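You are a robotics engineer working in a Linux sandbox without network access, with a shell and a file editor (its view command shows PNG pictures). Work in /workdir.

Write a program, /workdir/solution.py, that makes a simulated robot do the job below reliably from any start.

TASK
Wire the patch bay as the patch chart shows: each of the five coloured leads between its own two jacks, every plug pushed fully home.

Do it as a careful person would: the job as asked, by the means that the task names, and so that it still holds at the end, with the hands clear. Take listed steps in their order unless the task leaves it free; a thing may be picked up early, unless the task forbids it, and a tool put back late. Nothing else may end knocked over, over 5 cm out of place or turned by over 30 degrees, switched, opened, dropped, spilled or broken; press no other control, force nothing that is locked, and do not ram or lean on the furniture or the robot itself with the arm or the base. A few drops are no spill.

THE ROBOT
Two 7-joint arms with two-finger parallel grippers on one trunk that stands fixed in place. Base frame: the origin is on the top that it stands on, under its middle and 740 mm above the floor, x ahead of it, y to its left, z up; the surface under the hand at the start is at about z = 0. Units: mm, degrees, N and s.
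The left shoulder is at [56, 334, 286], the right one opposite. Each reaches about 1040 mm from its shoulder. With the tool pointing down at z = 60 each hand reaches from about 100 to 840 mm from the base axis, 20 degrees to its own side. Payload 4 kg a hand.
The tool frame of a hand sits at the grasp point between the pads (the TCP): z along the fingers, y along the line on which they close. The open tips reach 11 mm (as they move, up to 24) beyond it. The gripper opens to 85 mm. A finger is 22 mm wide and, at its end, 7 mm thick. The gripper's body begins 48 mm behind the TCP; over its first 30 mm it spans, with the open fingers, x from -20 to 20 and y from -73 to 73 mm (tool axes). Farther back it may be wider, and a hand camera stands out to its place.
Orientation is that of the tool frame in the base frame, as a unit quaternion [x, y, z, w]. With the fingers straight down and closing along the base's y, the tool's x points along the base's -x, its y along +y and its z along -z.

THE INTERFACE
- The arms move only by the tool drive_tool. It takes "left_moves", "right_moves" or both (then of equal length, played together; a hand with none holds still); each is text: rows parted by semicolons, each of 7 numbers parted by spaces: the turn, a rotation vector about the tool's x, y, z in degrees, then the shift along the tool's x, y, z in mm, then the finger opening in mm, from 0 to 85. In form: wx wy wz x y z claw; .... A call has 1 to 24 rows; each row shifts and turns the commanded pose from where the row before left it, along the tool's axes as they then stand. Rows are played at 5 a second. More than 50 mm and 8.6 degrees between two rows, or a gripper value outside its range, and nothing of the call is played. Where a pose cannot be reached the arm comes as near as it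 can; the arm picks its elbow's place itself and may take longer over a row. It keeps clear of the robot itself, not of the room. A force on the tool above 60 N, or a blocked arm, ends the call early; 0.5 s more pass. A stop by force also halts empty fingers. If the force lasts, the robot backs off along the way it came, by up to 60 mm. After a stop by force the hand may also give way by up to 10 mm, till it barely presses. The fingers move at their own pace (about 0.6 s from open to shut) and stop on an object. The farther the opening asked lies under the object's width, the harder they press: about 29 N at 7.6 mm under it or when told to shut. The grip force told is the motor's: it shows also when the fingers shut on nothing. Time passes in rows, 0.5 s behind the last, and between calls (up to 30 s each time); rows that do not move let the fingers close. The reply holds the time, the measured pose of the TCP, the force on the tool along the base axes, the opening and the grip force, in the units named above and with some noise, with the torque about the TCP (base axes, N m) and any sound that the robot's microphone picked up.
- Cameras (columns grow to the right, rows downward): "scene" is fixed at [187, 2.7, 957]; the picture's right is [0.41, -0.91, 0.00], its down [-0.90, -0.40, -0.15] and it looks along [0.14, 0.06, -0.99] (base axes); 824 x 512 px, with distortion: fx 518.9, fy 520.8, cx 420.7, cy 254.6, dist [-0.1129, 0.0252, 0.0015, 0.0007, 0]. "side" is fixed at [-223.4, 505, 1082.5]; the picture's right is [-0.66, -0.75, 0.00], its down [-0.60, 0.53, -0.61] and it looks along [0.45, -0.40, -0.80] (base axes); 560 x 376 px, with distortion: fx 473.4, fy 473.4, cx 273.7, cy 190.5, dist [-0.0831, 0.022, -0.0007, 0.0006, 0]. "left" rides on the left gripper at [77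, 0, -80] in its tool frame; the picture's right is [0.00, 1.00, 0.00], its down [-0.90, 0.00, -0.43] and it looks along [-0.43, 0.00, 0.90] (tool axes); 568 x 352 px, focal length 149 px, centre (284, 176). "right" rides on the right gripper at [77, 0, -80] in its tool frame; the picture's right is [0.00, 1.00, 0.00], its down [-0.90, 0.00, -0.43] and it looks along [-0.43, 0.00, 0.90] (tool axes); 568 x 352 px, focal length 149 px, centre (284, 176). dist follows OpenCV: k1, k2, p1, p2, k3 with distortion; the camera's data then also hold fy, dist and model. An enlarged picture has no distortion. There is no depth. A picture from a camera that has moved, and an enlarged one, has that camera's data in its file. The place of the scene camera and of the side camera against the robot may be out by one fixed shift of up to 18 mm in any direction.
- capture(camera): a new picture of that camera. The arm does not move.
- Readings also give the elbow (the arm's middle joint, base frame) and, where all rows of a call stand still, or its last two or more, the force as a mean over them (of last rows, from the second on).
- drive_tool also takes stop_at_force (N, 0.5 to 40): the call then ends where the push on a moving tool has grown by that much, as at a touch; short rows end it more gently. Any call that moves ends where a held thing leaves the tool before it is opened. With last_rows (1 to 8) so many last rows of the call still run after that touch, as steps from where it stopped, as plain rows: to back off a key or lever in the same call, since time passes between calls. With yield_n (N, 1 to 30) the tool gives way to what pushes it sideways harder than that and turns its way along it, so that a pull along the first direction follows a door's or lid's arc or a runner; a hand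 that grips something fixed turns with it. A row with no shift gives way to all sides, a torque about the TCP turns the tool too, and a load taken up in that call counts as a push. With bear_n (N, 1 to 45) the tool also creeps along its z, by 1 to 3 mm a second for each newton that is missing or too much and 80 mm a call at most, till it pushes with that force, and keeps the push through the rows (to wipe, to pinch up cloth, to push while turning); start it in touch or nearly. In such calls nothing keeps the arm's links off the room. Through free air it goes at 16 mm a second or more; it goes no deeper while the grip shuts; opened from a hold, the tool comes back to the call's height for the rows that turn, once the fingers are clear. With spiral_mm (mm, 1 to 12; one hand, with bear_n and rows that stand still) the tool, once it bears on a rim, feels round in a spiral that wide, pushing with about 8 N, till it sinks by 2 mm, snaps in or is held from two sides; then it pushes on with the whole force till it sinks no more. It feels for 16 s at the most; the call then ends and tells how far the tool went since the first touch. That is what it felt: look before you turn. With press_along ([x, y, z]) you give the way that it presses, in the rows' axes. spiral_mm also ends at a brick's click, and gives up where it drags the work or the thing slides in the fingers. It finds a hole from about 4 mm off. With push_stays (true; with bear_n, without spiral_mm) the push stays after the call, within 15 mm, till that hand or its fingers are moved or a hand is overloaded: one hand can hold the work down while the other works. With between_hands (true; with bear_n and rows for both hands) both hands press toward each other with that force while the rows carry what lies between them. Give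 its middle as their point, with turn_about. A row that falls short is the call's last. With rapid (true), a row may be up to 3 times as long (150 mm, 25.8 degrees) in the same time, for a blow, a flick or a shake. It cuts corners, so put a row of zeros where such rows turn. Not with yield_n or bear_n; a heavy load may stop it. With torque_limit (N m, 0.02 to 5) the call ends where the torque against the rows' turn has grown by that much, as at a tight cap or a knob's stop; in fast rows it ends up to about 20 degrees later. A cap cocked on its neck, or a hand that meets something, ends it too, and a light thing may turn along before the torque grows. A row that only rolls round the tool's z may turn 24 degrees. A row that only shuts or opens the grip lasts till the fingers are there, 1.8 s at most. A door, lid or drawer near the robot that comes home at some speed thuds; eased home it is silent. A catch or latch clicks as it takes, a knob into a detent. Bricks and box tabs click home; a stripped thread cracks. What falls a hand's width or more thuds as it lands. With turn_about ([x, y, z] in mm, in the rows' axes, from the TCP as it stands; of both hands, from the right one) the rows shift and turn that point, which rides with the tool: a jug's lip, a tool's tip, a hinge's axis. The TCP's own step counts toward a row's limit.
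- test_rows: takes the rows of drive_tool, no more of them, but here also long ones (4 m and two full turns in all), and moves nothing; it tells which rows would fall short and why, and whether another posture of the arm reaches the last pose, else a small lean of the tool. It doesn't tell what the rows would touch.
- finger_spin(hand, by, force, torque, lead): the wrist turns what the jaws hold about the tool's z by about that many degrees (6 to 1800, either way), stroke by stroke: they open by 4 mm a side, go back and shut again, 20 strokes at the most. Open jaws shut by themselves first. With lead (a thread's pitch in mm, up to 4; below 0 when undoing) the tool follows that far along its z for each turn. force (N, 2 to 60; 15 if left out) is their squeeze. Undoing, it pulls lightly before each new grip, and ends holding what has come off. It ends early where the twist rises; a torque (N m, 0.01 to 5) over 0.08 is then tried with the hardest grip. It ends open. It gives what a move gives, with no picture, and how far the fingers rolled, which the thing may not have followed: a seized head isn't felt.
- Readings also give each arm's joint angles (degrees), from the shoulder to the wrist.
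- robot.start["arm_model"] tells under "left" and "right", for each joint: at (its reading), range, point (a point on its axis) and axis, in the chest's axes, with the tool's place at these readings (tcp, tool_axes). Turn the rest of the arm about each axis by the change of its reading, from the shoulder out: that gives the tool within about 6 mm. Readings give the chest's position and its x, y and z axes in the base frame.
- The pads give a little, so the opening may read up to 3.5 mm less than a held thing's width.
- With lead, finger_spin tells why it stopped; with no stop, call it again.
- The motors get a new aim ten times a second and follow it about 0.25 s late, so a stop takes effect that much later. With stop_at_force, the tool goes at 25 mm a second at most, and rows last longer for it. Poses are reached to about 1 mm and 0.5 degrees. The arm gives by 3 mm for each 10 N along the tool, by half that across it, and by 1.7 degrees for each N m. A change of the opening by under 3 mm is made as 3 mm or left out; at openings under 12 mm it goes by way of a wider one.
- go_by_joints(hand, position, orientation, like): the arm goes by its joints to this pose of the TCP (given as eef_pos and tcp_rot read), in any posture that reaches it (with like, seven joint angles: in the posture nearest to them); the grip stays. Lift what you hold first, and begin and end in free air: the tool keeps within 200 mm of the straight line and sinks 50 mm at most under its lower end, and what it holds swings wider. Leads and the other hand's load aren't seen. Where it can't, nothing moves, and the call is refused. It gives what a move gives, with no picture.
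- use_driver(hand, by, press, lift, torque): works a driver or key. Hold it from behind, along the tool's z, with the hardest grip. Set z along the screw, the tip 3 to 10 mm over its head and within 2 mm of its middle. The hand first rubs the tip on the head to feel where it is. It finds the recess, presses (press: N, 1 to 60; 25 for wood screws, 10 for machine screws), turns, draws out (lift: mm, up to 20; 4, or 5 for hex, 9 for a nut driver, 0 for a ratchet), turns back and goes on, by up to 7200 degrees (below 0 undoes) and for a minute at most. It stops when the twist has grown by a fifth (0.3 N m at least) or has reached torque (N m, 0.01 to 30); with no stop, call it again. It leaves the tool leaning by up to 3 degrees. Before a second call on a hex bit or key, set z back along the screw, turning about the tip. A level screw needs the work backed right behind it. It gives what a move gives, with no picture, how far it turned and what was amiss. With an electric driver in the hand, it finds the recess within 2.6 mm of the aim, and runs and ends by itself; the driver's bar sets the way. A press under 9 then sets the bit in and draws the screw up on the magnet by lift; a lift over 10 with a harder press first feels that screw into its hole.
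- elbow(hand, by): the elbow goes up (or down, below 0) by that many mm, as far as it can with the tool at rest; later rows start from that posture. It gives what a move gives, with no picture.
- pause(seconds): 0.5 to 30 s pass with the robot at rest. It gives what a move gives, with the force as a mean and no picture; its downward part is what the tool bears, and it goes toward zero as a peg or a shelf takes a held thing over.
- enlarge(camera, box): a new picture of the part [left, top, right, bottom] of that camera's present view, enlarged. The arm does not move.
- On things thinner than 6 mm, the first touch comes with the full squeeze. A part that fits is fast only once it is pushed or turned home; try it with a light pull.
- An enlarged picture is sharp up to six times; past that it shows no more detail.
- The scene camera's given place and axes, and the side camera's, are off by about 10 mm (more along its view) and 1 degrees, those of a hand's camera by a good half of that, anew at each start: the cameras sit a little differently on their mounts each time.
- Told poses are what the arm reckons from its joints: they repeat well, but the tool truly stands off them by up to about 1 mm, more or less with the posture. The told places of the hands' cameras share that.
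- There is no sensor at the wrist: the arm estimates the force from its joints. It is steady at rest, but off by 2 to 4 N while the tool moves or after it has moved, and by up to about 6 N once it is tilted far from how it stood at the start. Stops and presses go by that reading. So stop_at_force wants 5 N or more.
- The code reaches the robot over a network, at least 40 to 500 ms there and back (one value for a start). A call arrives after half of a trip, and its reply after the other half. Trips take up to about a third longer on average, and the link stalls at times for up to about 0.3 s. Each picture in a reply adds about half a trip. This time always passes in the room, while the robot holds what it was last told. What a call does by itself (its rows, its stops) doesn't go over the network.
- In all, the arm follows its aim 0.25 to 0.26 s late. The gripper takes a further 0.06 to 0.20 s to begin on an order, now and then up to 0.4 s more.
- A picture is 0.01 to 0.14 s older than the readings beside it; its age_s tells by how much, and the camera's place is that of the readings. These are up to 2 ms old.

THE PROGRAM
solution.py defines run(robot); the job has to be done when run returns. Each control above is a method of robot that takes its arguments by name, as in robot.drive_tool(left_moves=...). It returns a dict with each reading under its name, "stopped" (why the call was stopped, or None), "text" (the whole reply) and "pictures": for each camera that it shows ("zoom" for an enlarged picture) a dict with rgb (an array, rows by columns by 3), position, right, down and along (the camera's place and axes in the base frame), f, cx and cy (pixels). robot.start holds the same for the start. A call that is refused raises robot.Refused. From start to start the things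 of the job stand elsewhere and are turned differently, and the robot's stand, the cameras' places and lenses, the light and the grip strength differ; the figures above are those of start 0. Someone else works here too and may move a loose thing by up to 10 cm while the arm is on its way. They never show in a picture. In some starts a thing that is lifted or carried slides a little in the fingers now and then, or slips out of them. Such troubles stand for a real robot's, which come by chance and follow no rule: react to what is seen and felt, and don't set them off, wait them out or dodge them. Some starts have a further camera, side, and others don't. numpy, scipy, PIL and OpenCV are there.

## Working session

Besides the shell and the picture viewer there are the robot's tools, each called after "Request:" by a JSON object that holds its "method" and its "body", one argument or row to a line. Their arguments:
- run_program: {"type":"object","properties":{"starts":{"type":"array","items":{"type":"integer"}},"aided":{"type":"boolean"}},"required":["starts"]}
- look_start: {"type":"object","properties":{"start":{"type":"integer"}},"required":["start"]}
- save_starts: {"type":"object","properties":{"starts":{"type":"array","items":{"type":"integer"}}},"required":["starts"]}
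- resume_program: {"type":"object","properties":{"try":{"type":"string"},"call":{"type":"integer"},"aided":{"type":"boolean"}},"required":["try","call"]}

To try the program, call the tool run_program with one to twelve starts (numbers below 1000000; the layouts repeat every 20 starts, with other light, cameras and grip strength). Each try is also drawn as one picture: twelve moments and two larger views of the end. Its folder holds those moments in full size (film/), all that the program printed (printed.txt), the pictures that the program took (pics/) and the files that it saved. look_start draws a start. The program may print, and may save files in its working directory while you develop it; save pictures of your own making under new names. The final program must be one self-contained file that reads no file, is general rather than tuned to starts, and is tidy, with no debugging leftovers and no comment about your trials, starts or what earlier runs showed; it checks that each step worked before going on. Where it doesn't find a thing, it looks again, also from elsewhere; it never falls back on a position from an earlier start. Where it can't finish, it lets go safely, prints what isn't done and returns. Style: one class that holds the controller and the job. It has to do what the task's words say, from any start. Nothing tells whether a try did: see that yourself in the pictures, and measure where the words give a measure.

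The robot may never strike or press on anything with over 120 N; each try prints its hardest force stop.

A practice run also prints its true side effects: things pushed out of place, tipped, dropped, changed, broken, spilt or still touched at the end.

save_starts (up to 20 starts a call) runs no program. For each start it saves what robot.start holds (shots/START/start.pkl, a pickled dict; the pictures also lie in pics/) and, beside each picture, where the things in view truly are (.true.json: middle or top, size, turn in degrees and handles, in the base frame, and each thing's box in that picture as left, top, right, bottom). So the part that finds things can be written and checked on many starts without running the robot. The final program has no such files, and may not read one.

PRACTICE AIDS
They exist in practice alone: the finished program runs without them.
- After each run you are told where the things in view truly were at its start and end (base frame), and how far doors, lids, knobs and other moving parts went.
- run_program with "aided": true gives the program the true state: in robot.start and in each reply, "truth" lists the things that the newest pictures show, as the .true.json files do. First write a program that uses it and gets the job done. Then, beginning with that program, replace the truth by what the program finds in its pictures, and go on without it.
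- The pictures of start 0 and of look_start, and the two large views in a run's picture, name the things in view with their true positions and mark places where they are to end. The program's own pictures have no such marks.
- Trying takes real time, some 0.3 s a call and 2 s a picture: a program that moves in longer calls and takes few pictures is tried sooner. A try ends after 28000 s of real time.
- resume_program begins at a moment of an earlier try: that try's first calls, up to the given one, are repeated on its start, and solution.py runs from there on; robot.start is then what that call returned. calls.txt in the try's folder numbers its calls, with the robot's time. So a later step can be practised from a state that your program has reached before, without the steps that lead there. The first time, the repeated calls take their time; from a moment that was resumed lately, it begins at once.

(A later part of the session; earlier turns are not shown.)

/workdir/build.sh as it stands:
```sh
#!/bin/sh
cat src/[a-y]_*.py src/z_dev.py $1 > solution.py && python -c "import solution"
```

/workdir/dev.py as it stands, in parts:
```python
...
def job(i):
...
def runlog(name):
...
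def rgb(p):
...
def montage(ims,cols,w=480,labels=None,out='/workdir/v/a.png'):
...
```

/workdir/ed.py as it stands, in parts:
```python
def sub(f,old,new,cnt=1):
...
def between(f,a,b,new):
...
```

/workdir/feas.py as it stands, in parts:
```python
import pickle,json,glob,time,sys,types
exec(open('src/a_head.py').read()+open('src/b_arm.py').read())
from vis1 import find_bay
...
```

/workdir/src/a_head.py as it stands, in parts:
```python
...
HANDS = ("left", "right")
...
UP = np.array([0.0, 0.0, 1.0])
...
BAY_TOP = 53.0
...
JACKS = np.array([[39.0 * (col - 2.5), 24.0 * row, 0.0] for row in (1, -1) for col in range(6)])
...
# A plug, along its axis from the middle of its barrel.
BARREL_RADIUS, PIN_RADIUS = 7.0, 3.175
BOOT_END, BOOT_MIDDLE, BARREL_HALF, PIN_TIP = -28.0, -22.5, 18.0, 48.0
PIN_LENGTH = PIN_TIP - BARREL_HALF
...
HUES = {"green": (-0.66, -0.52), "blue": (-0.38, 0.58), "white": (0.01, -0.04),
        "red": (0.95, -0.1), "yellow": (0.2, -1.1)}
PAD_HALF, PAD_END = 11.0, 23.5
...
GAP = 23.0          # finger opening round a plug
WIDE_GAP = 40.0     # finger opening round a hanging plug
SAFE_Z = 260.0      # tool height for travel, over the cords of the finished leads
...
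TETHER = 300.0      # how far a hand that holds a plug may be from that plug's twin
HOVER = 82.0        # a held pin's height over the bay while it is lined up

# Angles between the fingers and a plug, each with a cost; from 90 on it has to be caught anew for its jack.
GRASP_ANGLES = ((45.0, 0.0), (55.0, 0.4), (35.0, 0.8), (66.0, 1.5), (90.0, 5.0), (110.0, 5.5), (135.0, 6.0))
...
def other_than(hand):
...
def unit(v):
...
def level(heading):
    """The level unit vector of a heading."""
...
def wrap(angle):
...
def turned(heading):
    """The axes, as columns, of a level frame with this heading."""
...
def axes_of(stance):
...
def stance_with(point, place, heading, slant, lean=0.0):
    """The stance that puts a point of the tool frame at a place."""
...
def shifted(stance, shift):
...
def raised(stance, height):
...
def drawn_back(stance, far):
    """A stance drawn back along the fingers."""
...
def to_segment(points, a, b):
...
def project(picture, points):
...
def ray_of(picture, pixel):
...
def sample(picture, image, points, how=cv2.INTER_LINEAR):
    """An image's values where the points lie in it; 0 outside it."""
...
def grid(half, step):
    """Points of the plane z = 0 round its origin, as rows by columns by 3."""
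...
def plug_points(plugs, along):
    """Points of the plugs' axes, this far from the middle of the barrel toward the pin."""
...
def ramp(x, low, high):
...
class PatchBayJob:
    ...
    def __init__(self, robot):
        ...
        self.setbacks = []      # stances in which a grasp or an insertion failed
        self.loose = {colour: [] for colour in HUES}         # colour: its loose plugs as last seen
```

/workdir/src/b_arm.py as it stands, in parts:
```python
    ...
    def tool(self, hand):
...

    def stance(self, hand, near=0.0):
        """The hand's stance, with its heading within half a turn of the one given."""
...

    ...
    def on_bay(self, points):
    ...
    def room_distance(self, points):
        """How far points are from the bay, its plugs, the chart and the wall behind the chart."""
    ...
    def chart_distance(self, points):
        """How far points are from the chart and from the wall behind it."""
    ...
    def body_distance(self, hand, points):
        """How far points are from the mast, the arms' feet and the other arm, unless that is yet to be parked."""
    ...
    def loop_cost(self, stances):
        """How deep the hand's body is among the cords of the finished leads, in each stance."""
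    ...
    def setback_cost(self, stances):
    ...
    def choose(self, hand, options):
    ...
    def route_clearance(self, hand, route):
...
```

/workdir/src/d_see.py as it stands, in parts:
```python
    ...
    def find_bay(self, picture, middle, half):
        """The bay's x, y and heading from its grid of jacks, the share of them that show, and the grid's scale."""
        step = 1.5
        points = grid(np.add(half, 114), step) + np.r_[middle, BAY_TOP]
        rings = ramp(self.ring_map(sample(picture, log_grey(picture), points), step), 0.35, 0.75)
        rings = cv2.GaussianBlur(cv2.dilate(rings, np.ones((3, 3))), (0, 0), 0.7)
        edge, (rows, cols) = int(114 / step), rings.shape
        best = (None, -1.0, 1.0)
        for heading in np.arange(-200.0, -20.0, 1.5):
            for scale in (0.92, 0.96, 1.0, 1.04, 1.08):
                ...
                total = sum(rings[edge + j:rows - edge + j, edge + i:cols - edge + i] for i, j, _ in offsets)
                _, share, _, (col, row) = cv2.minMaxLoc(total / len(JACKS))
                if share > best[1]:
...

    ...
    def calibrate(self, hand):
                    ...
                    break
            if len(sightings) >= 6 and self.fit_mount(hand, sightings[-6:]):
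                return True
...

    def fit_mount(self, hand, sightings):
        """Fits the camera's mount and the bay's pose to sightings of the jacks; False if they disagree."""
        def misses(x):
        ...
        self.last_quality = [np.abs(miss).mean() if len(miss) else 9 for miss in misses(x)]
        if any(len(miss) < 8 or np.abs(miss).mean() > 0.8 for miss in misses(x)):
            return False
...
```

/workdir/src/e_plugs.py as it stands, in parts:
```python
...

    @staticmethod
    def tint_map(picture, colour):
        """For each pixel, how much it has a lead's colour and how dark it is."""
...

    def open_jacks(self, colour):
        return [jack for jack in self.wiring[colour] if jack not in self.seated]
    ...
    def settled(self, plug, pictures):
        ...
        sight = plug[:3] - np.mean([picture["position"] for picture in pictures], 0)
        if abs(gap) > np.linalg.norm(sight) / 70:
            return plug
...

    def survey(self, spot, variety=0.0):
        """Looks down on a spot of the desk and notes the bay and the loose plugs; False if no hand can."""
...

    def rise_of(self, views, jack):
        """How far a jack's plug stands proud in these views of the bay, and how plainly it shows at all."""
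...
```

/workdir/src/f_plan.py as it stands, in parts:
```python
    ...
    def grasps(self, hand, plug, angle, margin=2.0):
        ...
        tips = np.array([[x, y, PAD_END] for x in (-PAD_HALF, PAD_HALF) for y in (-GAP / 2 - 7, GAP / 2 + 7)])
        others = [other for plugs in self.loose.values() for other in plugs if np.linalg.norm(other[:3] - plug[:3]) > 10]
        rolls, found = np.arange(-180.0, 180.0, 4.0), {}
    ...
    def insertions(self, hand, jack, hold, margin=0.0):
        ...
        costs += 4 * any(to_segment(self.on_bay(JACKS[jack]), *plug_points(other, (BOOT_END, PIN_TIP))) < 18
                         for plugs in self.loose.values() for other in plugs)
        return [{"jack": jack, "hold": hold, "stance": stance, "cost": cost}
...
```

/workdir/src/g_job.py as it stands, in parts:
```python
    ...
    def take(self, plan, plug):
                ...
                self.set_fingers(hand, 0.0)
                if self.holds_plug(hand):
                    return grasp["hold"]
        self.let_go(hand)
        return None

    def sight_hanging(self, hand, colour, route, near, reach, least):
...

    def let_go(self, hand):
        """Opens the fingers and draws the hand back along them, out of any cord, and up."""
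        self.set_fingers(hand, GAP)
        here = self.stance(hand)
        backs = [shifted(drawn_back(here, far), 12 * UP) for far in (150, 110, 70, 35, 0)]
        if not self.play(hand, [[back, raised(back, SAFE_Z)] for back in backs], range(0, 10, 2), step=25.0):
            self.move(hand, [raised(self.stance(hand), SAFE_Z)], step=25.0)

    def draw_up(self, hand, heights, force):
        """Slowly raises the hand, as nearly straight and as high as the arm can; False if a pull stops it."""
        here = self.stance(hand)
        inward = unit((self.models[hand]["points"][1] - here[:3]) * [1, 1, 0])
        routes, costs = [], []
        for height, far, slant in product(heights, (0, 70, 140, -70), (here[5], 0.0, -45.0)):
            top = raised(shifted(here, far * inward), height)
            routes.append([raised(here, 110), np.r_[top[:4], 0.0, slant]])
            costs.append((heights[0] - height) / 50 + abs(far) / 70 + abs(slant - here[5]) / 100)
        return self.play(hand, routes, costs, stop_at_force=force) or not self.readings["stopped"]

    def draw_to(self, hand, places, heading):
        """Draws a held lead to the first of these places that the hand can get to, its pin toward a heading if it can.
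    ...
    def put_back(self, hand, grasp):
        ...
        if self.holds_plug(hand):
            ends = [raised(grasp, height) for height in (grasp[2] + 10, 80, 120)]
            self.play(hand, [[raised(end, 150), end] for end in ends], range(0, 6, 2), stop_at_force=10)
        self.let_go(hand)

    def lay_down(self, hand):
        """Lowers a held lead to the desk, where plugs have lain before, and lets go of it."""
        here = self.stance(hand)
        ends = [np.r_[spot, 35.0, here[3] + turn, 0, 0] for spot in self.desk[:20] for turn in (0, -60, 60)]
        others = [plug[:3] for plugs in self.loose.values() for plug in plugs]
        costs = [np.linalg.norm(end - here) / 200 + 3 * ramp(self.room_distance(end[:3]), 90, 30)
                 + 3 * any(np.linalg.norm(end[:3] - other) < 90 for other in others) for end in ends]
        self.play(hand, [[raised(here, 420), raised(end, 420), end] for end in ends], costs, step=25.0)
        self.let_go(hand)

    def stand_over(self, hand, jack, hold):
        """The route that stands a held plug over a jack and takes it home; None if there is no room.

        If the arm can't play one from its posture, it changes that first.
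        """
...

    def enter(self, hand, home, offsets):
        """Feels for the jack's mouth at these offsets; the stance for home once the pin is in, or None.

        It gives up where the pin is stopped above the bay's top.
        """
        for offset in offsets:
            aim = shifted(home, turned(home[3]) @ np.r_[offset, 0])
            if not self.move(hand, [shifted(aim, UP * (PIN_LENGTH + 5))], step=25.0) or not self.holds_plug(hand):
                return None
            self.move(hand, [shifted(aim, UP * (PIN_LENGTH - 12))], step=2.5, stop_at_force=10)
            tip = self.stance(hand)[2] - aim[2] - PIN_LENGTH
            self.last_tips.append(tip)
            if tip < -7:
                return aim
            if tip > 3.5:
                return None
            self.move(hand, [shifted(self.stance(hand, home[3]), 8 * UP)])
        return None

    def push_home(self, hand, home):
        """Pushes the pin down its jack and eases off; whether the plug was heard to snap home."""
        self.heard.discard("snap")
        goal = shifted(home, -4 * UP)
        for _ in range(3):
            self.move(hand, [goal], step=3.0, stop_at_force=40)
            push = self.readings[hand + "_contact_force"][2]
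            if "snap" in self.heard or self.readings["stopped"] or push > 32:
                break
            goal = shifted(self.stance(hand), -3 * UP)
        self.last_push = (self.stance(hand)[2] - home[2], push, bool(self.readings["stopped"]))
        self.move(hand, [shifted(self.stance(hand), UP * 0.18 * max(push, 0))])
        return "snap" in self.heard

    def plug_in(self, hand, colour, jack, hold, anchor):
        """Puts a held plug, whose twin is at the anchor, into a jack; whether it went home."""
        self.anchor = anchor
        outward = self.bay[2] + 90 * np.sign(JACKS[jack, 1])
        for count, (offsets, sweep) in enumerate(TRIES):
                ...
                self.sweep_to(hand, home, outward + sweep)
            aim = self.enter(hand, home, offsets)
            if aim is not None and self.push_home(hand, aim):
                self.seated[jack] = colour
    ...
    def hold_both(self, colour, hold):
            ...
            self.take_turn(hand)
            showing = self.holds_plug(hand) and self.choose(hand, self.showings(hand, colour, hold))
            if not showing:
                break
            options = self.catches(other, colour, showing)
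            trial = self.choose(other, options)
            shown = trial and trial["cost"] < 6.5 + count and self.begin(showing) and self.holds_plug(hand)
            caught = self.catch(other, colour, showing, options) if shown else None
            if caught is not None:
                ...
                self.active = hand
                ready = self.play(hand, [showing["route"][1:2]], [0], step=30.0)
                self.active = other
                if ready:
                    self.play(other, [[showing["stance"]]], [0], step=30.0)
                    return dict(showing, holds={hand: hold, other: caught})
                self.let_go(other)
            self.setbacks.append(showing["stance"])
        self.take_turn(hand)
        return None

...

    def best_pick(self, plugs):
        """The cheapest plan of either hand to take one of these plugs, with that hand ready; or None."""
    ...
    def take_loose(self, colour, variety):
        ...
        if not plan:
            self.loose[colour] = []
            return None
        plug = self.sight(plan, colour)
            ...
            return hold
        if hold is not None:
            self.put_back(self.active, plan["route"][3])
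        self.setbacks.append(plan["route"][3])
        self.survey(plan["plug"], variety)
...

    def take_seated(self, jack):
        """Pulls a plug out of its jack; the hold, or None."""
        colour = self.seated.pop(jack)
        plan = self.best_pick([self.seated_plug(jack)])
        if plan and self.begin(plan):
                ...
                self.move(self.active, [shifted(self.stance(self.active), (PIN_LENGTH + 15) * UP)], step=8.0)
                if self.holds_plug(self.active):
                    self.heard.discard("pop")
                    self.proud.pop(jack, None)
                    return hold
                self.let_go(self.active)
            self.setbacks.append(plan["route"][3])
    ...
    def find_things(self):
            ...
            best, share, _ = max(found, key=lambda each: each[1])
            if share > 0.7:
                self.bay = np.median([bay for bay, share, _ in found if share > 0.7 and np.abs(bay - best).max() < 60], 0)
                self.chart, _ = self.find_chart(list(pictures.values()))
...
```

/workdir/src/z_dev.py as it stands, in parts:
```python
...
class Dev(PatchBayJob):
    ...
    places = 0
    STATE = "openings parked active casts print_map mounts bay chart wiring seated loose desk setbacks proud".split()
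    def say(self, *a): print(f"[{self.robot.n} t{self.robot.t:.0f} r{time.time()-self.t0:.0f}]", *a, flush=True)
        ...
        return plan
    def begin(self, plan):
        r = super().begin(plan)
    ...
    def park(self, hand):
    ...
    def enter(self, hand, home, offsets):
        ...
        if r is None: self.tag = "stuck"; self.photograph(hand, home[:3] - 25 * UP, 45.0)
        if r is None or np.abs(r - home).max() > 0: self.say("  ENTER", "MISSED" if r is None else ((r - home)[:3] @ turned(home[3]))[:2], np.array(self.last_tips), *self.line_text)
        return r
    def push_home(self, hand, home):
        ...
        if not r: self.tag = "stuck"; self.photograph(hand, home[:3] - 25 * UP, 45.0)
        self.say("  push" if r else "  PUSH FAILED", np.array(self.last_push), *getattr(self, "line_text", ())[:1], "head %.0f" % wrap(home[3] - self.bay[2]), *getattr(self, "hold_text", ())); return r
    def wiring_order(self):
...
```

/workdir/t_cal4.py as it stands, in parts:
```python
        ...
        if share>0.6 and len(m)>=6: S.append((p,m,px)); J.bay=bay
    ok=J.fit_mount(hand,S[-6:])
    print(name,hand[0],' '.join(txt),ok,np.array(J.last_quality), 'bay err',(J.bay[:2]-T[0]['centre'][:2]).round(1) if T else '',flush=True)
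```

```bash
cd /workdir; cat > /tmp/e1.py <<'E'
from ed import *
# --- calibration
sub('d_see.py','''        """The bay's x, y and heading from its grid of jacks, the share of them that show, and the grid's scale."""
''','''        """The bay's x, y and heading from its grid of jacks, the share of them that show, and the grid's scale.

        Where an end of the grid is hidden, so that it fits in two places, the one nearer the middle counts.
        """
''')
sub('d_see.py','''        best = (None, -1.0, 1.0)
''','''        doubt = 0.05 * ramp(np.linalg.norm(points[edge:-edge, edge:-edge, :2] - middle, axis=-1), 12, 30)
        best = (None, -1.0, 1.0)
''')
sub('d_see.py','cv2.minMaxLoc(total / len(JACKS))','cv2.minMaxLoc(total / len(JACKS) - doubt)')
sub('d_see.py','''            if len(sightings) >= 6 and self.fit_mount(hand, sightings[-6:]):''','''            if len(sightings) >= 6 and self.fit_mount(hand, sightings[-6:], 0.1 + 0.07 * count):''')
sub('d_see.py','''    def fit_mount(self, hand, sightings):
        """Fits the camera's mount and the bay's pose to sightings of the jacks; False if they disagree."""''','''    def fit_mount(self, hand, sightings, allowed):
        """Fits the camera's mount and the bay's pose to sightings of the jacks; False if one is off by more pixels."""''')
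sub('d_see.py','np.abs(miss).mean() > 0.8 for','np.abs(miss).mean() > allowed for')
sub('g_job.py','if share > 0.7:','if share > 0.65:')
sub('g_job.py','if share > 0.7 and','if share > 0.65 and')
# --- settled
sub('e_plugs.py','if abs(gap) > np.linalg.norm(sight) / 70:','if gap > np.linalg.norm(sight) / 70:')
E
PYTHONPATH=. python /tmp/e1.py; export OMP_NUM_THREADS=1 OPENBLAS_NUM_THREADS=1
sed -i 's/J.fit_mount(hand,S\[-6:\])/J.fit_mount(hand,S[:6],0.45)/; s/J.find_bay(p,p\[.bay.\]\[:2\]/J.find_bay(p,(J.bay if S else p["bay"])[:2]/' t_cal4.py
A=$(ls runs | grep -E "^03[56]_"); (python t_cal4.py $(echo $A | cut -d' ' -f1-8) > /tmp/c1.txt &  python t_cal4.py $(echo $A | cut -d' ' -f9-) > /tmp/c2.txt; wait); cat /tmp/c1.txt /tmp/c2.txt
```

```text
035_start40 l 0.97/12/6 0.82/9/9 0.97/12/10 0.88/11/7 0.94/11/10 0.90/11/8 False [0.51 0.25 0.17 0.29 0.22 0.22] bay err [ 0.2 -7.5]
035_start40 r 0.98/12/5 0.91/11/5 0.98/12/6 0.91/10/6 0.99/12/-1 0.83/10/6 True [0.11 0.09 0.14 0.15 0.1  0.12] bay err [-0.2 -0.3]
035_start42 l 0.96/12/4 0.79/9/7 0.95/12/5 0.84/10/4 0.96/12/4 0.94/12/4 True [0.08 0.26 0.05 0.21 0.1  0.19] bay err [-0.4 -0.9]
035_start42 r 0.97/12/2 0.82/10/1 0.97/12/3 0.95/12/2 0.98/12/4 0.96/12/1 True [0.26 0.42 0.18 0.07 0.07 0.34] bay err [0.  0.6]
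035_start45 l 0.94/11/5 0.80/9/5 0.96/12/3 0.83/10/4 0.95/12/6 0.99/12/4 0.97/12/4 0.99/12/3 True [0.16 0.27 0.1  0.1  0.23 0.18] bay err [-0.6  0.7]
035_start45 r 0.96/12/7 0.90/10/7 0.98/12/7 0.98/12/7 0.97/12/8 0.96/11/8 False [0.19 0.09 0.14 0.21 0.28 0.49] bay err [6.9 3.7]
035_start46 l 0.93/12/4 0.96/12/3 0.95/12/5 0.97/12/5 0.94/11/3 0.76/8/5 True [0.17 0.24 0.24 0.36 0.19 0.39] bay err [-0.8  0.4]
035_start46 r 0.96/12/3 0.98/12/3 0.97/12/2 0.98/12/5 0.91/11/3 0.64/7/3 False [0.54 0.23 0.24 0.25 0.35 0.22] bay err [ 2.2 -2.6]
036_start41 l 0.95/12/6 0.82/8/6 0.96/10/7 0.88/10/7 0.90/8/7 0.97/12/6 False [0.13 0.39 0.18 0.47 0.39 0.34] bay err [5.  3.2]
036_start41 r 0.95/12/5 0.82/10/4 0.93/11/5 0.93/12/2 0.92/10/7 0.97/12/5 False [0.59 0.11 0.22 0.15 0.36 0.2 ] bay err [-2.1 -4.2]
036_start43 l 0.98/12/4 0.81/10/6 0.93/11/6 0.81/10/7 0.99/12/6 0.95/12/5 False [0.18 0.23 0.26 0.52 0.15 0.15] bay err [-4.2 -2.5]
036_start43 r 0.99/12/8 0.97/11/6 0.98/12/6 0.97/12/5 0.93/11/8 0.99/11/6 True [0.18 0.13 0.23 0.1  0.12 0.08] bay err [-0.7 -0.7]
036_start44 l 0.94/12/13 0.88/11/11 0.93/12/12 0.79/8/14 0.89/10/11 0.95/12/14 True [0.14 0.11 0.16 0.25 0.14 0.13] bay err [ 1.2 -0.3]
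036_start44 r 0.96/12/2 0.84/10/0 0.95/12/2 0.93/11/1 0.95/12/3 0.97/12/2 True [0.14 0.1  0.16 0.11 0.12 0.12] bay err [-0.8  0.4]
036_start47 l 0.94/11/1 0.84/10/4 0.92/10/4 0.81/10/4 0.99/12/3 0.98/12/2 True [0.25 0.24 0.24 0.13 0.16 0.27] bay err [-0.6 -1.8]
036_start47 r 0.99/12/6 0.82/10/7 0.93/11/2 0.97/12/10 0.91/10/3 0.94/11/7 0.98/12/-1 False [0.86 0.54 0.23 1.05 0.54 0.78] bay err 
036_start49 l 0.93/12/8 0.80/9/9 0.96/12/12 0.71/7/8 0.95/12/9 0.99/12/9 0.90/12/11 0.95/11/9 True [0.25 0.15 0.14 0.19 0.18 0.24] bay err [ 0.1 -1.4]
036_start49 r 0.98/12/5 0.89/11/5 0.95/11/5 0.98/12/5 0.92/11/5 0.83/10/5 True [0.4  0.36 0.29 0.28 0.16 0.21] bay err [ 0.1 -0. ]
036_start51 l 0.95/11/2 0.88/10/1 0.91/11/2 0.83/10/2 0.97/12/2 0.98/12/1 True [0.1  0.19 0.15 0.32 0.15 0.22] bay err [ 0.1 -1.1]
036_start51 r 0.98/12/-1 0.84/10/4 0.95/12/6 0.97/12/5 0.98/12/6 0.82/10/4 True [0.14 0.29 0.1  0.13 0.23 0.34] bay err [-0.5  0.7]
036_start52 l 0.94/12/3 0.83/9/4 0.99/12/5 0.89/11/2 0.92/11/2 0.92/11/4 True [0.17 0.2  0.18 0.15 0.14 0.23] bay err [-1.3 -0.7]
036_start52 r 0.94/12/6 0.88/9/5 0.83/8/4 0.95/12/7 0.86/11/3 0.65/8/6 True [0.11 0.19 0.11 0.1  0.12 0.11] bay err [-0.2  1.3]
036_start53 l 0.98/12/6 0.86/10/7 0.97/12/7 0.82/9/8 0.99/12/6 0.99/12/7 True [0.1  0.22 0.28 0.1  0.15 0.13] bay err [ 0.5 -0.3]
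036_start53 r 0.99/12/5 0.82/10/6 0.98/11/4 0.98/12/3 0.99/12/6 0.99/12/6 True [0.28 0.22 0.15 0.05 0.22 0.07] bay err [ 0.3 -1.4]
036_start54 l 0.95/12/2 0.98/12/3 0.97/12/3 0.99/12/2 0.94/12/3 0.91/11/3 True [0.11 0.11 0.11 0.09 0.11 0.16] bay err [ 0.5 -0.1]
036_start54 r 0.98/12/10 0.97/12/9 0.96/12/10 0.91/10/12 0.99/12/10 0.91/11/11 True [0.1  0.1  0.13 0.09 0.14 0.16] bay err [-0.9 -0.5]
036_start55 l 0.94/12/10 0.85/8/14 0.92/11/10 0.91/10/11 0.95/12/9 0.84/10/13 False [0.25 0.52 0.61 0.17 0.61 0.38] bay err [ 0.8 12.8]
036_start55 r 0.99/12/7 0.80/10/8 0.91/10/7 0.99/12/9 0.97/12/7 0.99/12/7 0.99/12/7 0.82/10/7 False [0.15 1.17 0.12 0.16 0.12 0.32] bay err [ 3.4 -6.1]
036_start56 l 0.97/12/8 0.96/11/8 0.99/12/5 0.71/7/6 0.98/12/9 0.97/12/9 True [0.06 0.2  0.16 0.2  0.18 0.19] bay err [0.8 1.6]
036_start56 r 0.96/11/4 0.98/11/3 0.99/12/4 0.99/12/3 0.96/11/4 0.96/11/3 True [0.14 0.18 0.11 0.17 0.12 0.05] bay err [-0.3 -0.1]
036_start57 l 0.96/11/4 0.98/11/5 0.97/12/5 0.97/12/3 0.98/12/7 0.76/8/4 True [0.08 0.16 0.17 0.1  0.22 0.14] bay err [ 0.4 -0.2]
036_start57 r 0.99/12/14 0.96/12/13 0.86/11/11 0.82/10/11 0.95/12/-1 0.79/9/11 0.98/10/14 0.92/12/14 0.89/11/10 0.77/7/12 True [0.17 0.16 0.11 0.11 0.13 0.2 ] bay err [-1.4 -1.1]
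```

```bash
cd /workdir; cat > /tmp/e2.py <<'E'
from ed import *
sub('a_head.py','BARREL_RADIUS, PIN_RADIUS = 7.0, 3.175','BARREL_RADIUS, PIN_RADIUS, CORD_RADIUS = 7.0, 3.175, 2.2')
sub('a_head.py','''HOVER = 82.0        # a held pin's height over the bay while it is lined up
''','''HOVER = 82.0        # a held pin's height over the bay while it is lined up
GIVE = 0.18         # how far the arm gives for each newton
''')
sub('b_arm.py','''    def stance(self, hand, near=0.0):''','''    def force(self, hand):
        return np.array(self.readings[hand + "_contact_force"], float)

    def stance(self, hand, near=0.0):''')
between('g_job.py','    def let_go(self, hand):','    def draw_up(','''    def let_go(self, hand):
        """Opens the fingers and draws the hand back along them and up.

        Where a cord holds it back, it gives that some slack and slips out across its pull.
        """
        self.set_fingers(hand, GAP if self.stance(hand)[2] < 150 else WIDE_GAP)
        for count in range(6):
            here, rest = self.stance(hand), self.force(hand)
            backs = [shifted(drawn_back(here, far / (1 + count)), 12 * UP) for far in (150, 110, 70, 35, 0)]
            self.play(hand, [[back, raised(back, SAFE_Z)] for back in backs], range(0, 10, 2), stop_at_force=6)
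            if not self.readings["stopped"]:
                break
            pull = unit(self.force(hand) - rest + 1e-6)
            out = unit(np.cross(np.cross(pull, 0.2 * UP - axes_of(here)[:, 2]), pull) + 1e-6)
            slack = shifted(self.stance(hand), 12 * pull)
            self.play(hand, [[slack, shifted(slack, far * out)] for far in (70, 45, 20)], range(3), stop_at_force=7)
        if self.stance(hand)[2] < SAFE_Z - 10:
            self.move(hand, [raised(self.stance(hand), SAFE_Z)], step=25.0)

''')
between('g_job.py','    def lay_down(self, hand):','    def stand_over(','''    def lay_down(self, hand):
        """Lowers a held lead to a free place where plugs have lain before, or else where it is, and lets go of it."""
        here = self.stance(hand)
        ends = [np.r_[spot, 35.0, here[3] + turn, 0, 0] for spot in self.desk[:24] for turn in (0, -60, 60, -120, 120)]
        others = [plug[:3] for plugs in self.loose.values() for plug in plugs]
        costs = [np.linalg.norm(end - here) / 200 + 3 * any(np.linalg.norm(end[:3] - other) < 90 for other in others)
                 + 3 * ramp(self.room_distance(end[:3]), 90, 30) + 6 * ramp(self.body_distance(hand, end[:3]), 130, 60)
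                 for end in ends]
        if not self.play(hand, [[raised(here, 420), raised(end, 420), end] for end in ends], costs, step=25.0):
            here = self.stance(hand)
            self.play(hand, [[np.r_[here[:2], height, here[3:]]] for height in (40, 90, 140, 200)], range(0, 8, 2), stop_at_force=8)
        self.let_go(hand)

''')
between('g_job.py','    def enter(self, hand, home, offsets):','    def plug_in(','''    def enter(self, hand, home, offsets):
        """Feels for the jack's mouth at these offsets; once the pin is in, the force that was felt before; or None.

        It gives up where the pin is stopped above the bay's top.
        """
        for offset in offsets:
            aim = shifted(home, turned(home[3]) @ np.r_[offset, 0])
            if not self.move(hand, [shifted(aim, UP * (PIN_LENGTH + 5))], step=25.0) or not self.holds_plug(hand):
                return None
            rest = self.force(hand)
            self.move(hand, [shifted(aim, UP * (PIN_LENGTH - 12))], step=2.5, stop_at_force=10)
            tip = self.stance(hand)[2] - aim[2] - PIN_LENGTH
            self.last_tips.append(tip)
            if tip < -7:
                return rest
            if tip > 3.5:
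                return None
            self.move(hand, [shifted(self.stance(hand, home[3]), 8 * UP)])
        return None

    def push_home(self, hand, home, rest):
        """Pushes the pin down its jack, giving way to what it feels sideways; whether the plug was heard to snap home."""
        self.heard.discard("snap")
        depth = self.stance(hand)[2] - home[2] + 4
        self.last_push = []
        for _ in range(4):
            aside = GIVE * (self.force(hand) - rest)[:2]
            self.move(hand, [shifted(self.stance(hand), np.r_[aside, -depth])], step=3.0, stop_at_force=40)
            push, across = self.force(hand)[2], np.linalg.norm((self.force(hand) - rest)[:2])
            self.last_push.append(np.round([self.stance(hand)[2] - home[2], push, across, *(aside @ turned(home[3])[:2, :2])], 1).tolist())
            if "snap" in self.heard or (push > 32 and across < 5) or push > 42:
                break
            depth = 3.0 if push < 32 else 0.5
        self.move(hand, [shifted(self.stance(hand), UP * GIVE * max(push, 0))])
        return "snap" in self.heard

''')
sub('g_job.py','''            aim = self.enter(hand, home, offsets)
            if aim is not None and self.push_home(hand, aim):''','''            rest = self.enter(hand, home, offsets)
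            if rest is not None and self.push_home(hand, home, rest):''')
sub('g_job.py','''            showing = self.holds_plug(hand) and self.choose(hand, self.showings(hand, colour, hold))
            if not showing:
                break
''','''            showing = self.holds_plug(hand) and self.choose(hand, self.showings(hand, colour, hold))
            if not showing and (hand in self.parked or not self.holds_plug(hand)):
                break
            if not showing:
                self.park(hand)
                continue
''')
sub('g_job.py','''                ready = self.play(hand, [showing["route"][1:2]], [0], step=30.0)
                self.active = other
                if ready:
                    self.play(other, [[showing["stance"]]], [0], step=30.0)
                    return dict(showing, holds={hand: hold, other: caught})
                self.let_go(other)
''','''                self.play(hand, [showing["route"][1:2]], [0], step=30.0)
                if np.linalg.norm(self.tool(hand)[0] - showing["route"][1][:3]) < 50:
                    self.active = other
                    self.play(other, [[showing["stance"]]], [0], step=30.0)
                    return dict(showing, holds={hand: hold, other: caught})
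                self.hand_over(hand, hold)
                self.active = other
                self.let_go(other)
''')
# --- search and cord
between('e_plugs.py','    def survey(self, spot','    def rise_of(','''    def cord_spots(self, pictures, colour, middle):
        """Places round a middle where a pair of pictures shows a cord lying on the desk, each with its heading."""
        tints = [self.tint_map(picture, colour)[..., 0] for picture in pictures]

        def tint_at(points):
            return np.min([sample(picture, tint, points) for picture, tint in zip(pictures, tints)], 0)

        points = grid((200, 200), 1.5) + np.r_[middle[:2], CORD_RADIUS]
        points = points[(tint_at(points) > 0.4) & (self.room_distance(points) > 12)]
        points = points[::1 + len(points) // 2000]
        if not len(points):
            return []
        headings = np.arange(0.0, 180.0, 15.0)
        strips = np.array([[along, aside, 0.0] for aside in (0, -6, 6) for along in range(-15, 16, 3)])
        strips = (strips @ turned(headings).transpose(0, 2, 1)).reshape(-1, 3)
        means = tint_at(points[:, None] + strips).reshape(len(points), len(headings), 3, -1).mean(-1)
        fits, spots = means[..., 0] - means[..., 1:].max(-1), []
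        for k in np.argsort(-fits.max(1)):
            if fits[k].max() > 0.45 and all(np.linalg.norm(points[k] - spot[:3]) > 15 for spot in spots):
                spots.append(np.r_[points[k], headings[np.argmax(fits[k])]])
        return spots

    def survey(self, spot, variety=0.0):
        """Looks down on a spot of the desk and notes the bay and the loose leads; False if no hand can."""
        target = np.r_[spot[:2], 0.0]
        first = self.active if abs(spot[1]) < 330 else HANDS[int(spot[1] < 0)]
        for hand in (first, other_than(first)):
            options = [dict(view, cost=view["cost"] + variety * self.random.random())
                       for view in self.views_of(hand, target, 360.0, sweep=90.0)]
            if hand != self.active and self.choose(hand, options):
                self.take_turn(hand)
            plan = hand == self.active and self.choose(hand, options)
            pictures = plan and self.begin(plan) and self.take_pair(hand, plan["route"], target, 190.0)
            if pictures:
                if not self.track_bay(pictures[1], least=0.33):
                    self.look_for_bay(hand)
                colours = [colour for colour in self.wiring if self.open_jacks(colour)]
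                self.note_plugs(pictures, colours)
                for colour in colours:
                    spots = self.cord_spots(pictures, colour, target)
                    self.cords[colour] = spots if len(spots) > 2 else self.cords[colour]
                return True
        return False

    def search_desk(self, colours, count, enough, variety=0.0):
        """Surveys so many spots at most, until enough of the loose plugs of each of these colours are known.

        The spots lie round the bay first and then all over what the arms can reach.
        """
        spots = list(self.on_bay(np.array([[x, y, -BAY_TOP] for x, y in (
            (225, -40), (-225, -40), (40, 130), (0, -150), (0, 0), (-190, 110), (230, 110), (-180, -170), (180, -170))], float)))
        wider = grid((375, 750), 125).reshape(-1, 3) + [250.0, 0.0, 0.0]
        for spot in sorted(wider[self.chart_distance(wider) > 40], key=lambda spot: np.linalg.norm(spot[:2] - self.bay[:2])):
            if all(np.linalg.norm(spot - other) > 200 for other in spots):
                spots.append(spot)
        for spot in spots[:count]:
            if all(len(self.loose[colour]) >= enough for colour in colours):
                return
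            self.survey(spot, variety=variety)

''')
sub('a_head.py','''        self.loose = {colour: [] for colour in HUES}         # colour: its loose plugs as last seen
''','''        self.loose = {colour: [] for colour in HUES}    # colour: its loose plugs as last seen
        self.cords = {colour: [] for colour in HUES}    # colour: places where its cord was last seen on the desk
''')
sub('f_plan.py','''    @staticmethod
    def catch_route(''','''    def cord_picks(self, hand, spots):
        """Options that pinch a cord off the desk at one of these places."""
        options = []
        for spot, turn, slant in product(spots, (0, 180, -20, 20, 160, 200), (0.0, -20.0, 20.0)):
            stance = stance_with(np.array([-np.sign(slant) * PAD_HALF, 0, PAD_END]), spot[:3] * [1, 1, 0], spot[3] + turn, slant)
            options.append({"route": [shifted(stance, 120 * UP), shifted(stance, 15 * UP), stance],
                            "cost": abs(slant) / 10 + (turn % 180 > 0) + 2 * self.setback_cost(stance[None])[0]
                            + self.loop_cost(stance[None])[0] + ramp(self.route_clearance(hand, [stance]), 15, 0)})
        return options

    @staticmethod
    def catch_route(''')
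between('g_job.py','    def best_pick(self, plugs):','    def take_seated(','''    def best_pick(self, options_of):
        """The cheapest plan of either hand among its options to take something, with that hand ready; or None."""
        hand, other = self.active, other_than(self.active)
        plan = self.choose(hand, options_of(hand))
        if not plan or plan["cost"] > 2.5:
            options = options_of(other)
            better = self.choose(other, options)
            if better and (not plan or better["cost"] < plan["cost"] - 1):
                self.take_turn(other)
                plan = self.choose(other, options)
        if plan and self.openings[self.active] != GAP:
            self.set_fingers(self.active, GAP)
        return plan

    def fetch_out(self, colour):
        """Lifts a lead whose plugs are out of reach or of sight by its cord, and lays it down in the open."""
        spots, self.cords[colour], self.loose[colour] = self.cords[colour], [], []
        plan = self.best_pick(lambda hand: self.cord_picks(hand, spots))
        if not (plan and self.begin(plan)):
            return
        hand, (_, above, grasp) = plan["hand"], plan["route"]
        self.setbacks.append(grasp)
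        if self.move(hand, [above], stop_at_force=10):
            self.move(hand, [shifted(grasp, -3 * UP)], step=3.0, stop_at_force=7)
            self.set_fingers(hand, 0.0)
            if self.draw_up(hand, (330.0, 280.0), 8):
                self.lay_down(hand)
                return
        self.put_back(hand, grasp)

    def take_loose(self, colour, variety):
        """Finds a lead on the desk and lifts it by one of its plugs; the hold, or None."""
        self.search_desk([colour], 30, 1, variety)
        if len(self.loose[colour]) == 1:
            self.survey(self.loose[colour][0], variety)
        plan = self.best_pick(lambda hand: self.picks(hand, self.loose[colour]))
        if not plan or (variety and plan["cost"] > 9):
            self.fetch_out(colour)
            return None
        plug = self.sight(plan, colour)
        hold = None if plug is None else self.take(plan, plug)
        if hold is not None and self.lift(self.active, plug):
            return hold
        if hold is not None:
            self.put_back(self.active, plan["route"][3])
        self.setbacks.append(plan["route"][3])
        self.survey(plan["plug"], variety)
        return None

''')
sub('g_job.py','plan = self.best_pick([self.seated_plug(jack)])','plan = self.best_pick(lambda hand: self.picks(hand, [self.seated_plug(jack)]))')
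sub('g_job.py','''        self.loose[colour] = []
        if len(taken) == 1:''','''        self.loose[colour], self.cords[colour] = [], []
        if len(taken) == 1:''')
sub('g_job.py','''        if self.holds_plug(hand):
            ends = [raised(grasp, height) for height in (grasp[2] + 10, 80, 120)]
            self.play(hand, [[raised(end, 150), end] for end in ends], range(0, 6, 2), stop_at_force=10)
        self.let_go(hand)
''','''        ends = [raised(grasp, height) for height in (grasp[2] + 10, 80, 120)]
        self.play(hand, [[raised(end, 150), end] for end in ends], range(0, 6, 2), stop_at_force=10)
        self.let_go(hand)
''')
sub('g_job.py','''        if hold is not None:
            self.put_back(self.active, plan["route"][3])
''','''        if self.holds_plug(self.active):
            self.put_back(self.active, plan["route"][3])
        elif hold is not None:
            self.let_go(self.active)
''')
# --- dev
between('z_dev.py','    def best_pick(self, plugs):','    def begin(','''    def best_pick(self, options_of):
        plan = super().best_pick(options_of)
        if plan and "grasp" in plan: self.say(" pick", plan["hand"], "cost %.1f" % plan["cost"], "angle", plan["grasp"]["hold"][3], "roll", plan["grasp"]["roll"], "head %.0f" % wrap(plan["route"][3][3] - self.bay[2]), "swing" * (plan["swing"] is not None))
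        elif plan: self.say(" CORD PICK", plan["hand"], "cost %.1f" % plan["cost"], plan["route"][-1])
        else: self.say(" NO PICK", self.loose[self.colour])
        return plan
    def fetch_out(self, colour):
        n = len(self.cords[colour]); super().fetch_out(colour); self.say("  FETCHED", n, self.trail[-8:])
    def let_go(self, hand):
        n = self.robot.n; super().let_go(hand)
        if self.robot.n - n > 4 or self.readings["stopped"]: self.say("  LET GO HELD", self.trail[n - self.robot.n:])
''')
sub('z_dev.py','''        if r is None or np.abs(r - home).max() > 0: self.say("  ENTER", "MISSED" if r is None else ((r - home)[:3] @ turned(home[3]))[:2], np.array''','''        if r is None or len(self.last_tips) > 1: self.say("  ENTER", "MISSED" if r is None else "", np.array''')
sub('z_dev.py','''    def push_home(self, hand, home):
        r = super().push_home(hand, home)''','''    def push_home(self, hand, home, rest):
        r = super().push_home(hand, home, rest)''')
sub('z_dev.py','np.array(self.last_push), *getattr','self.last_push, *getattr')
sub('z_dev.py','seated loose desk','seated loose cords desk')
E
PYTHONPATH=. python /tmp/e2.py; ./build.sh; export OMP_NUM_THREADS=1 OPENBLAS_NUM_THREADS=1
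cat > t_cord.py <<'E'
from dev import *
name=sys.argv[1]; calls=list(map(int,sys.argv[2:]))
L=runlog(name); J=job(1); st=pickle.loads(L['states'][min(L['states'])])
for k,v in st.items(): setattr(J,k,v)
P=[rgb(p) for p in L['pics'] if p['call'] in calls]; ims=[]
for a,b in zip(P[::2],P[1::2]):
    J.bay=a['bay']; ray=a['along']; mid=a['position']-ray*a['position'][2]/ray[2]; im=a['rgb'].copy()
    c=ray_of(a,np.array([284.,176])); mid=a['position']-c*a['position'][2]/c[2]
    for col in HUES:
        t=time.time(); S=J.cord_spots([a,b],col,mid); print(col,len(S),round(time.time()-t,2),end='; ')
        for s in S:
            e=project(a,s[:3]+np.outer([-6,6],level(s[3]))).round().astype(int); cv2.line(im,tuple(e[0]),tuple(e[1]),(255,0,255) if col!='white' else (0,255,255),1)
    print(); ims.append(im)
montage(ims,2,760)
E
python -c "
from dev import *
print([p['call'] for p in runlog('036_start57')['pics'] if 50<p['call']<64])"; python t_cord.py 036_start57 54 56 60 62 267 269 299 301
```

```text
[52, 55, 57, 60, 62, 63]
green 3 0.1; blue 0 0.09; white 17 0.22; red 12 0.15; yellow 0 0.07; 
green 0 0.07; blue 0 0.07; white 1 0.07; red 0 0.07; yellow 17 0.16; 
green 0 0.06; blue 0 0.04; white 2 0.05; red 0 0.05; yellow 16 0.12; 
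```

```bash
cd /workdir; export OMP_NUM_THREADS=1 OPENBLAS_NUM_THREADS=1; python t_cord.py 036_start57 55 57 60 62 267 269 299 301
```

```text
green 5 0.14; blue 19 0.17; white 7 0.08; red 0 0.05; yellow 6 0.1; 
green 3 0.05; blue 0 0.05; white 17 0.13; red 12 0.11; yellow 0 0.05; 
green 0 0.05; blue 0 0.05; white 1 0.05; red 0 0.05; yellow 17 0.12; 
green 0 0.05; blue 0 0.05; white 2 0.05; red 0 0.04; yellow 16 0.11; 
```

View /workdir/v/a.png

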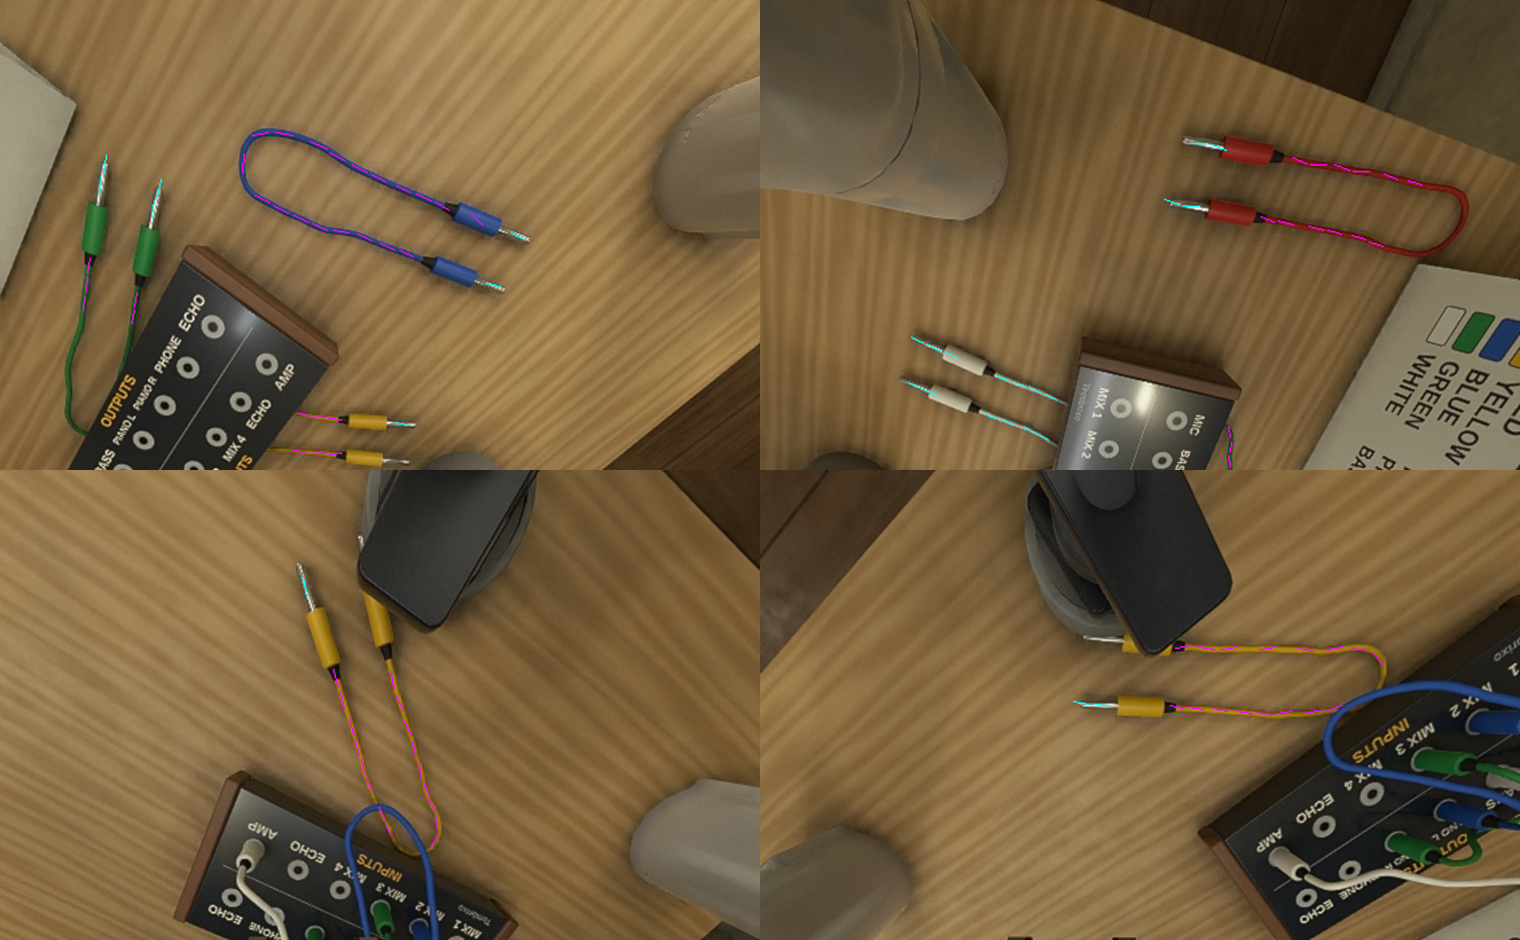

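```bash
cd /workdir; cat > /tmp/e3.py <<'E'
from ed import *
sub('e_plugs.py','''        points = points[::1 + len(points) // 2000]
''','''        for plug in self.loose_ones():
            points = points[to_segment(points, *plug_points(plug, (BOOT_END, PIN_TIP))) > 14]
        points = points[::1 + len(points) // 2000]
''')
sub('e_plugs.py','''    def open_jacks(self, colour):''','''    def loose_ones(self):
        return [plug for plugs in self.loose.values() for plug in plugs]

    def open_jacks(self, colour):''')
sub('f_plan.py','others = [other for plugs in self.loose.values() for other in plugs if','others = [other for other in self.loose_ones() if')
sub('f_plan.py','for plugs in self.loose.values() for other in plugs)','for other in self.loose_ones())')
sub('g_job.py','''        others = [plug[:3] for plugs in self.loose.values() for plug in plugs]
''','''        others = [plug[:3] for plug in self.loose_ones()]
''')
E
PYTHONPATH=. python /tmp/e3.py; cat > x8.py <<'E'


def run(robot):
    J = resumed(robot, "036_start57", 269)
    J.openings = {"left": GAP, "right": GAP}; J.places = 7
    def todo():
        for k in range(3):
            if not J.is_wired("yellow"): J.wire("yellow", 0.0)
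    finish(J, todo)
E
./build.sh x8.py
```

```text
(no output)
```

Request:
{"method": "resume_program", "body": {
  "try": "036_start57",
  "call": 269,
  "aided": true
}}

```text
start 57: the program ran to its end; ended at 914 s after 82 calls; force stops 0; side effects: none; picture: runs/039_start57/film.png
truly, at the start (base frame, mm): red patch lead middle [386.0, 382.0, 3.0]; red plug middle [264.0, 387.0, 7.0], turned -83.0 degrees; red plug middle [269.0, 347.0, 7.0], turned -83.0 degrees; yellow patch lead middle [212.0, 72.0, 3.0]; yellow plug middle [100.0, 22.0, 7.0], turned -59.0 degrees; yellow plug middle [124.0, -11.0, 7.0], turned -56.0 degrees; blue patch lead middle [274.0, -134.0, 3.0]; blue plug middle [154.0, -155.0, 7.0], turned -71.0 degrees; blue plug middle [168.0, -192.0, 7.0], turned -71.0 degrees; green patch lead middle [359.0, 103.0, 3.0]; green plug middle [370.0, -18.0, 7.0], turned 15.0 degrees; green plug middle [409.0, -8.0, 7.0], turned 15.0 degrees; white patch lead middle [202.0, 137.0, 4.0]; white plug middle [87.0, 179.0, 7.0], turned -101.0 degrees; white plug middle [79.0, 139.0, 7.0], turned -100.0 degrees; patch chart middle [543.0, 148.0, 133.0], turned -89.0 degrees
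truly, at the end (base frame, mm): red patch lead middle [386.0, 382.0, 3.0]; red plug middle [264.0, 387.0, 7.0], turned -83.0 degrees; red plug middle [269.0, 347.0, 7.0], turned -83.0 degrees; yellow patch lead middle [225.0, 81.0, 112.0]; yellow plug middle [239.0, 188.0, 60.0], turned 54.0 degrees; yellow plug middle [298.0, -5.0, 60.0], turned -171.0 degrees; blue patch lead middle [221.0, 98.0, 96.0]; blue plug middle [291.0, 112.0, 60.0], turned -10.0 degrees; blue plug middle [242.0, 149.0, 60.0], turned 140.0 degrees; green patch lead middle [293.0, 140.0, 83.0]; green plug middle [244.0, 110.0, 60.0], turned -146.0 degrees; green plug middle [294.0, 73.0, 60.0], turned 32.0 degrees; white patch lead middle [269.0, 86.0, 137.0]; white plug middle [289.0, 151.0, 60.0], turned -78.0 degrees; white plug middle [250.0, -7.0, 60.0], turned 0.0 degrees; patch bay middle [269.0, 91.0, 27.0], turned -87.0 degrees
[269 t0 r0] WIRE yellow
[275 t692 r9] survey right [ 114. -181.]  r[-297,20,7,-86,1] r[-257,23,7,-85,1] y[114,-181,7,-41,1]
[275 t692 r9]  NO PICK [array([ 93.2, -34.4,   7.3, 231.6,   1. ])]
[275 t692 r11]  CORD PICK right cost 1.0 [133.6  84.   23.5  45.    0.    0. ]
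[284 t742 r68]   LAID DOWN [ -56.4 -174.4  207.1]
[284 t742 r68]   FETCHED 16 [(277, 23, 146, ''), (278, 23, 38, ''), (279, 24, 24, 'stop'), (280, 4, 24, ''), (281, 4, 330, ''), (282, 4, 33, ''), (283, 23, 33, ''), (284, 23, 260, '')]
[284 t742 r68] WIRE yellow
[289 t748 r74] survey right [226. -39.]  r[-296,17,7,-86,1] r[-256,20,7,-85,1]
[295 t756 r88] survey right [-223.  -38.]  r[-294,23,8,-86,2] r[-255,25,7,-86,2] y[13,-269,7,-58,0]
[301 t768 r100] survey right [  11. -269.]  r[-297,22,8,-86,2] r[-257,24,7,-85,2] y[-117,-305,9,-92,-5] y[13,-266,10,-57,11]
[301 t768 r102]  pick right cost 0.6 angle 45.0 roll -8.0 head -91 
[314 t818 r163]  show right first right {'r': (5, 15, 45, ''), 'l': (6, 150, 45, '')} cost 1.5 heads 15/157 z 245 slant -45 swing 
[321 t831 r187]   hang  off [-6.8 20.5  8.1] tilt 6 fit 0.90 edges 2.46 [2.46, 2.46, 2.46, 2.46, 2.46, 2.46, 2.46, 2.46] true tilt 6 err [ 0.2 -0.6  0.2]
[325 t844 r207]   hang  off [ 1.  -0.4  0.6] tilt 6 fit 0.93 edges 2.36 [2.36, 2.36, 2.36, 2.36, 2.36, 2.36, 2.36, 2.36] true tilt 6 err [ 1.2 -1.   0.7]
[327 t858 r218]   caught angle 45.0 head 157 [  0.3 -39.2]
[337 t874 r249]   push [[-0.0, 9.3, 1.6, 0.2, -0.2]] 5 head 15 [ 0.1  1.1 -0.2  3.2 -0.1] 1.45 tilt 3.0 true 3 dcentre [-0.5  1.9 -0.2]
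[349 t902 r287]   push [[-0.2, 17.3, 1.8, 0.5, 0.6]] 6 head 150 [ 0.7  0.4  0.2  0.7 -0.2] 1.56 tilt 0.7 true 0 dcentre [ 0.9  0.7 -0.5]
[351 t914 r294] END seated 8 places 9
```

```bash
cd /workdir; cat > x7.py <<'E'


def run(robot):
    J = resumed(robot, "036_start44", 299)
    J.openings = {"left": GAP, "right": 0.0}; J.parked = set(); J.active = "left"; J.colour = "red"; J.seated[0] = "red"
    old = J.drive
    def drive(hand, rows, **g):
        r = old(hand, rows, **g); print(J.robot.n, J.stance(hand), J.force(hand), J.readings["stopped"]); return r
    J.drive = drive
    def todo():
        print(J.stance("left"), J.stance("right"), J.bay)
        J.let_go("left")
        print([t["centre"] for t in J.ask("capture", camera="left").get("truth", []) if "bay" in t["name"]], J.heard)
    finish(J, todo)
E
./build.sh x7.py
```

```text
(no output)
```

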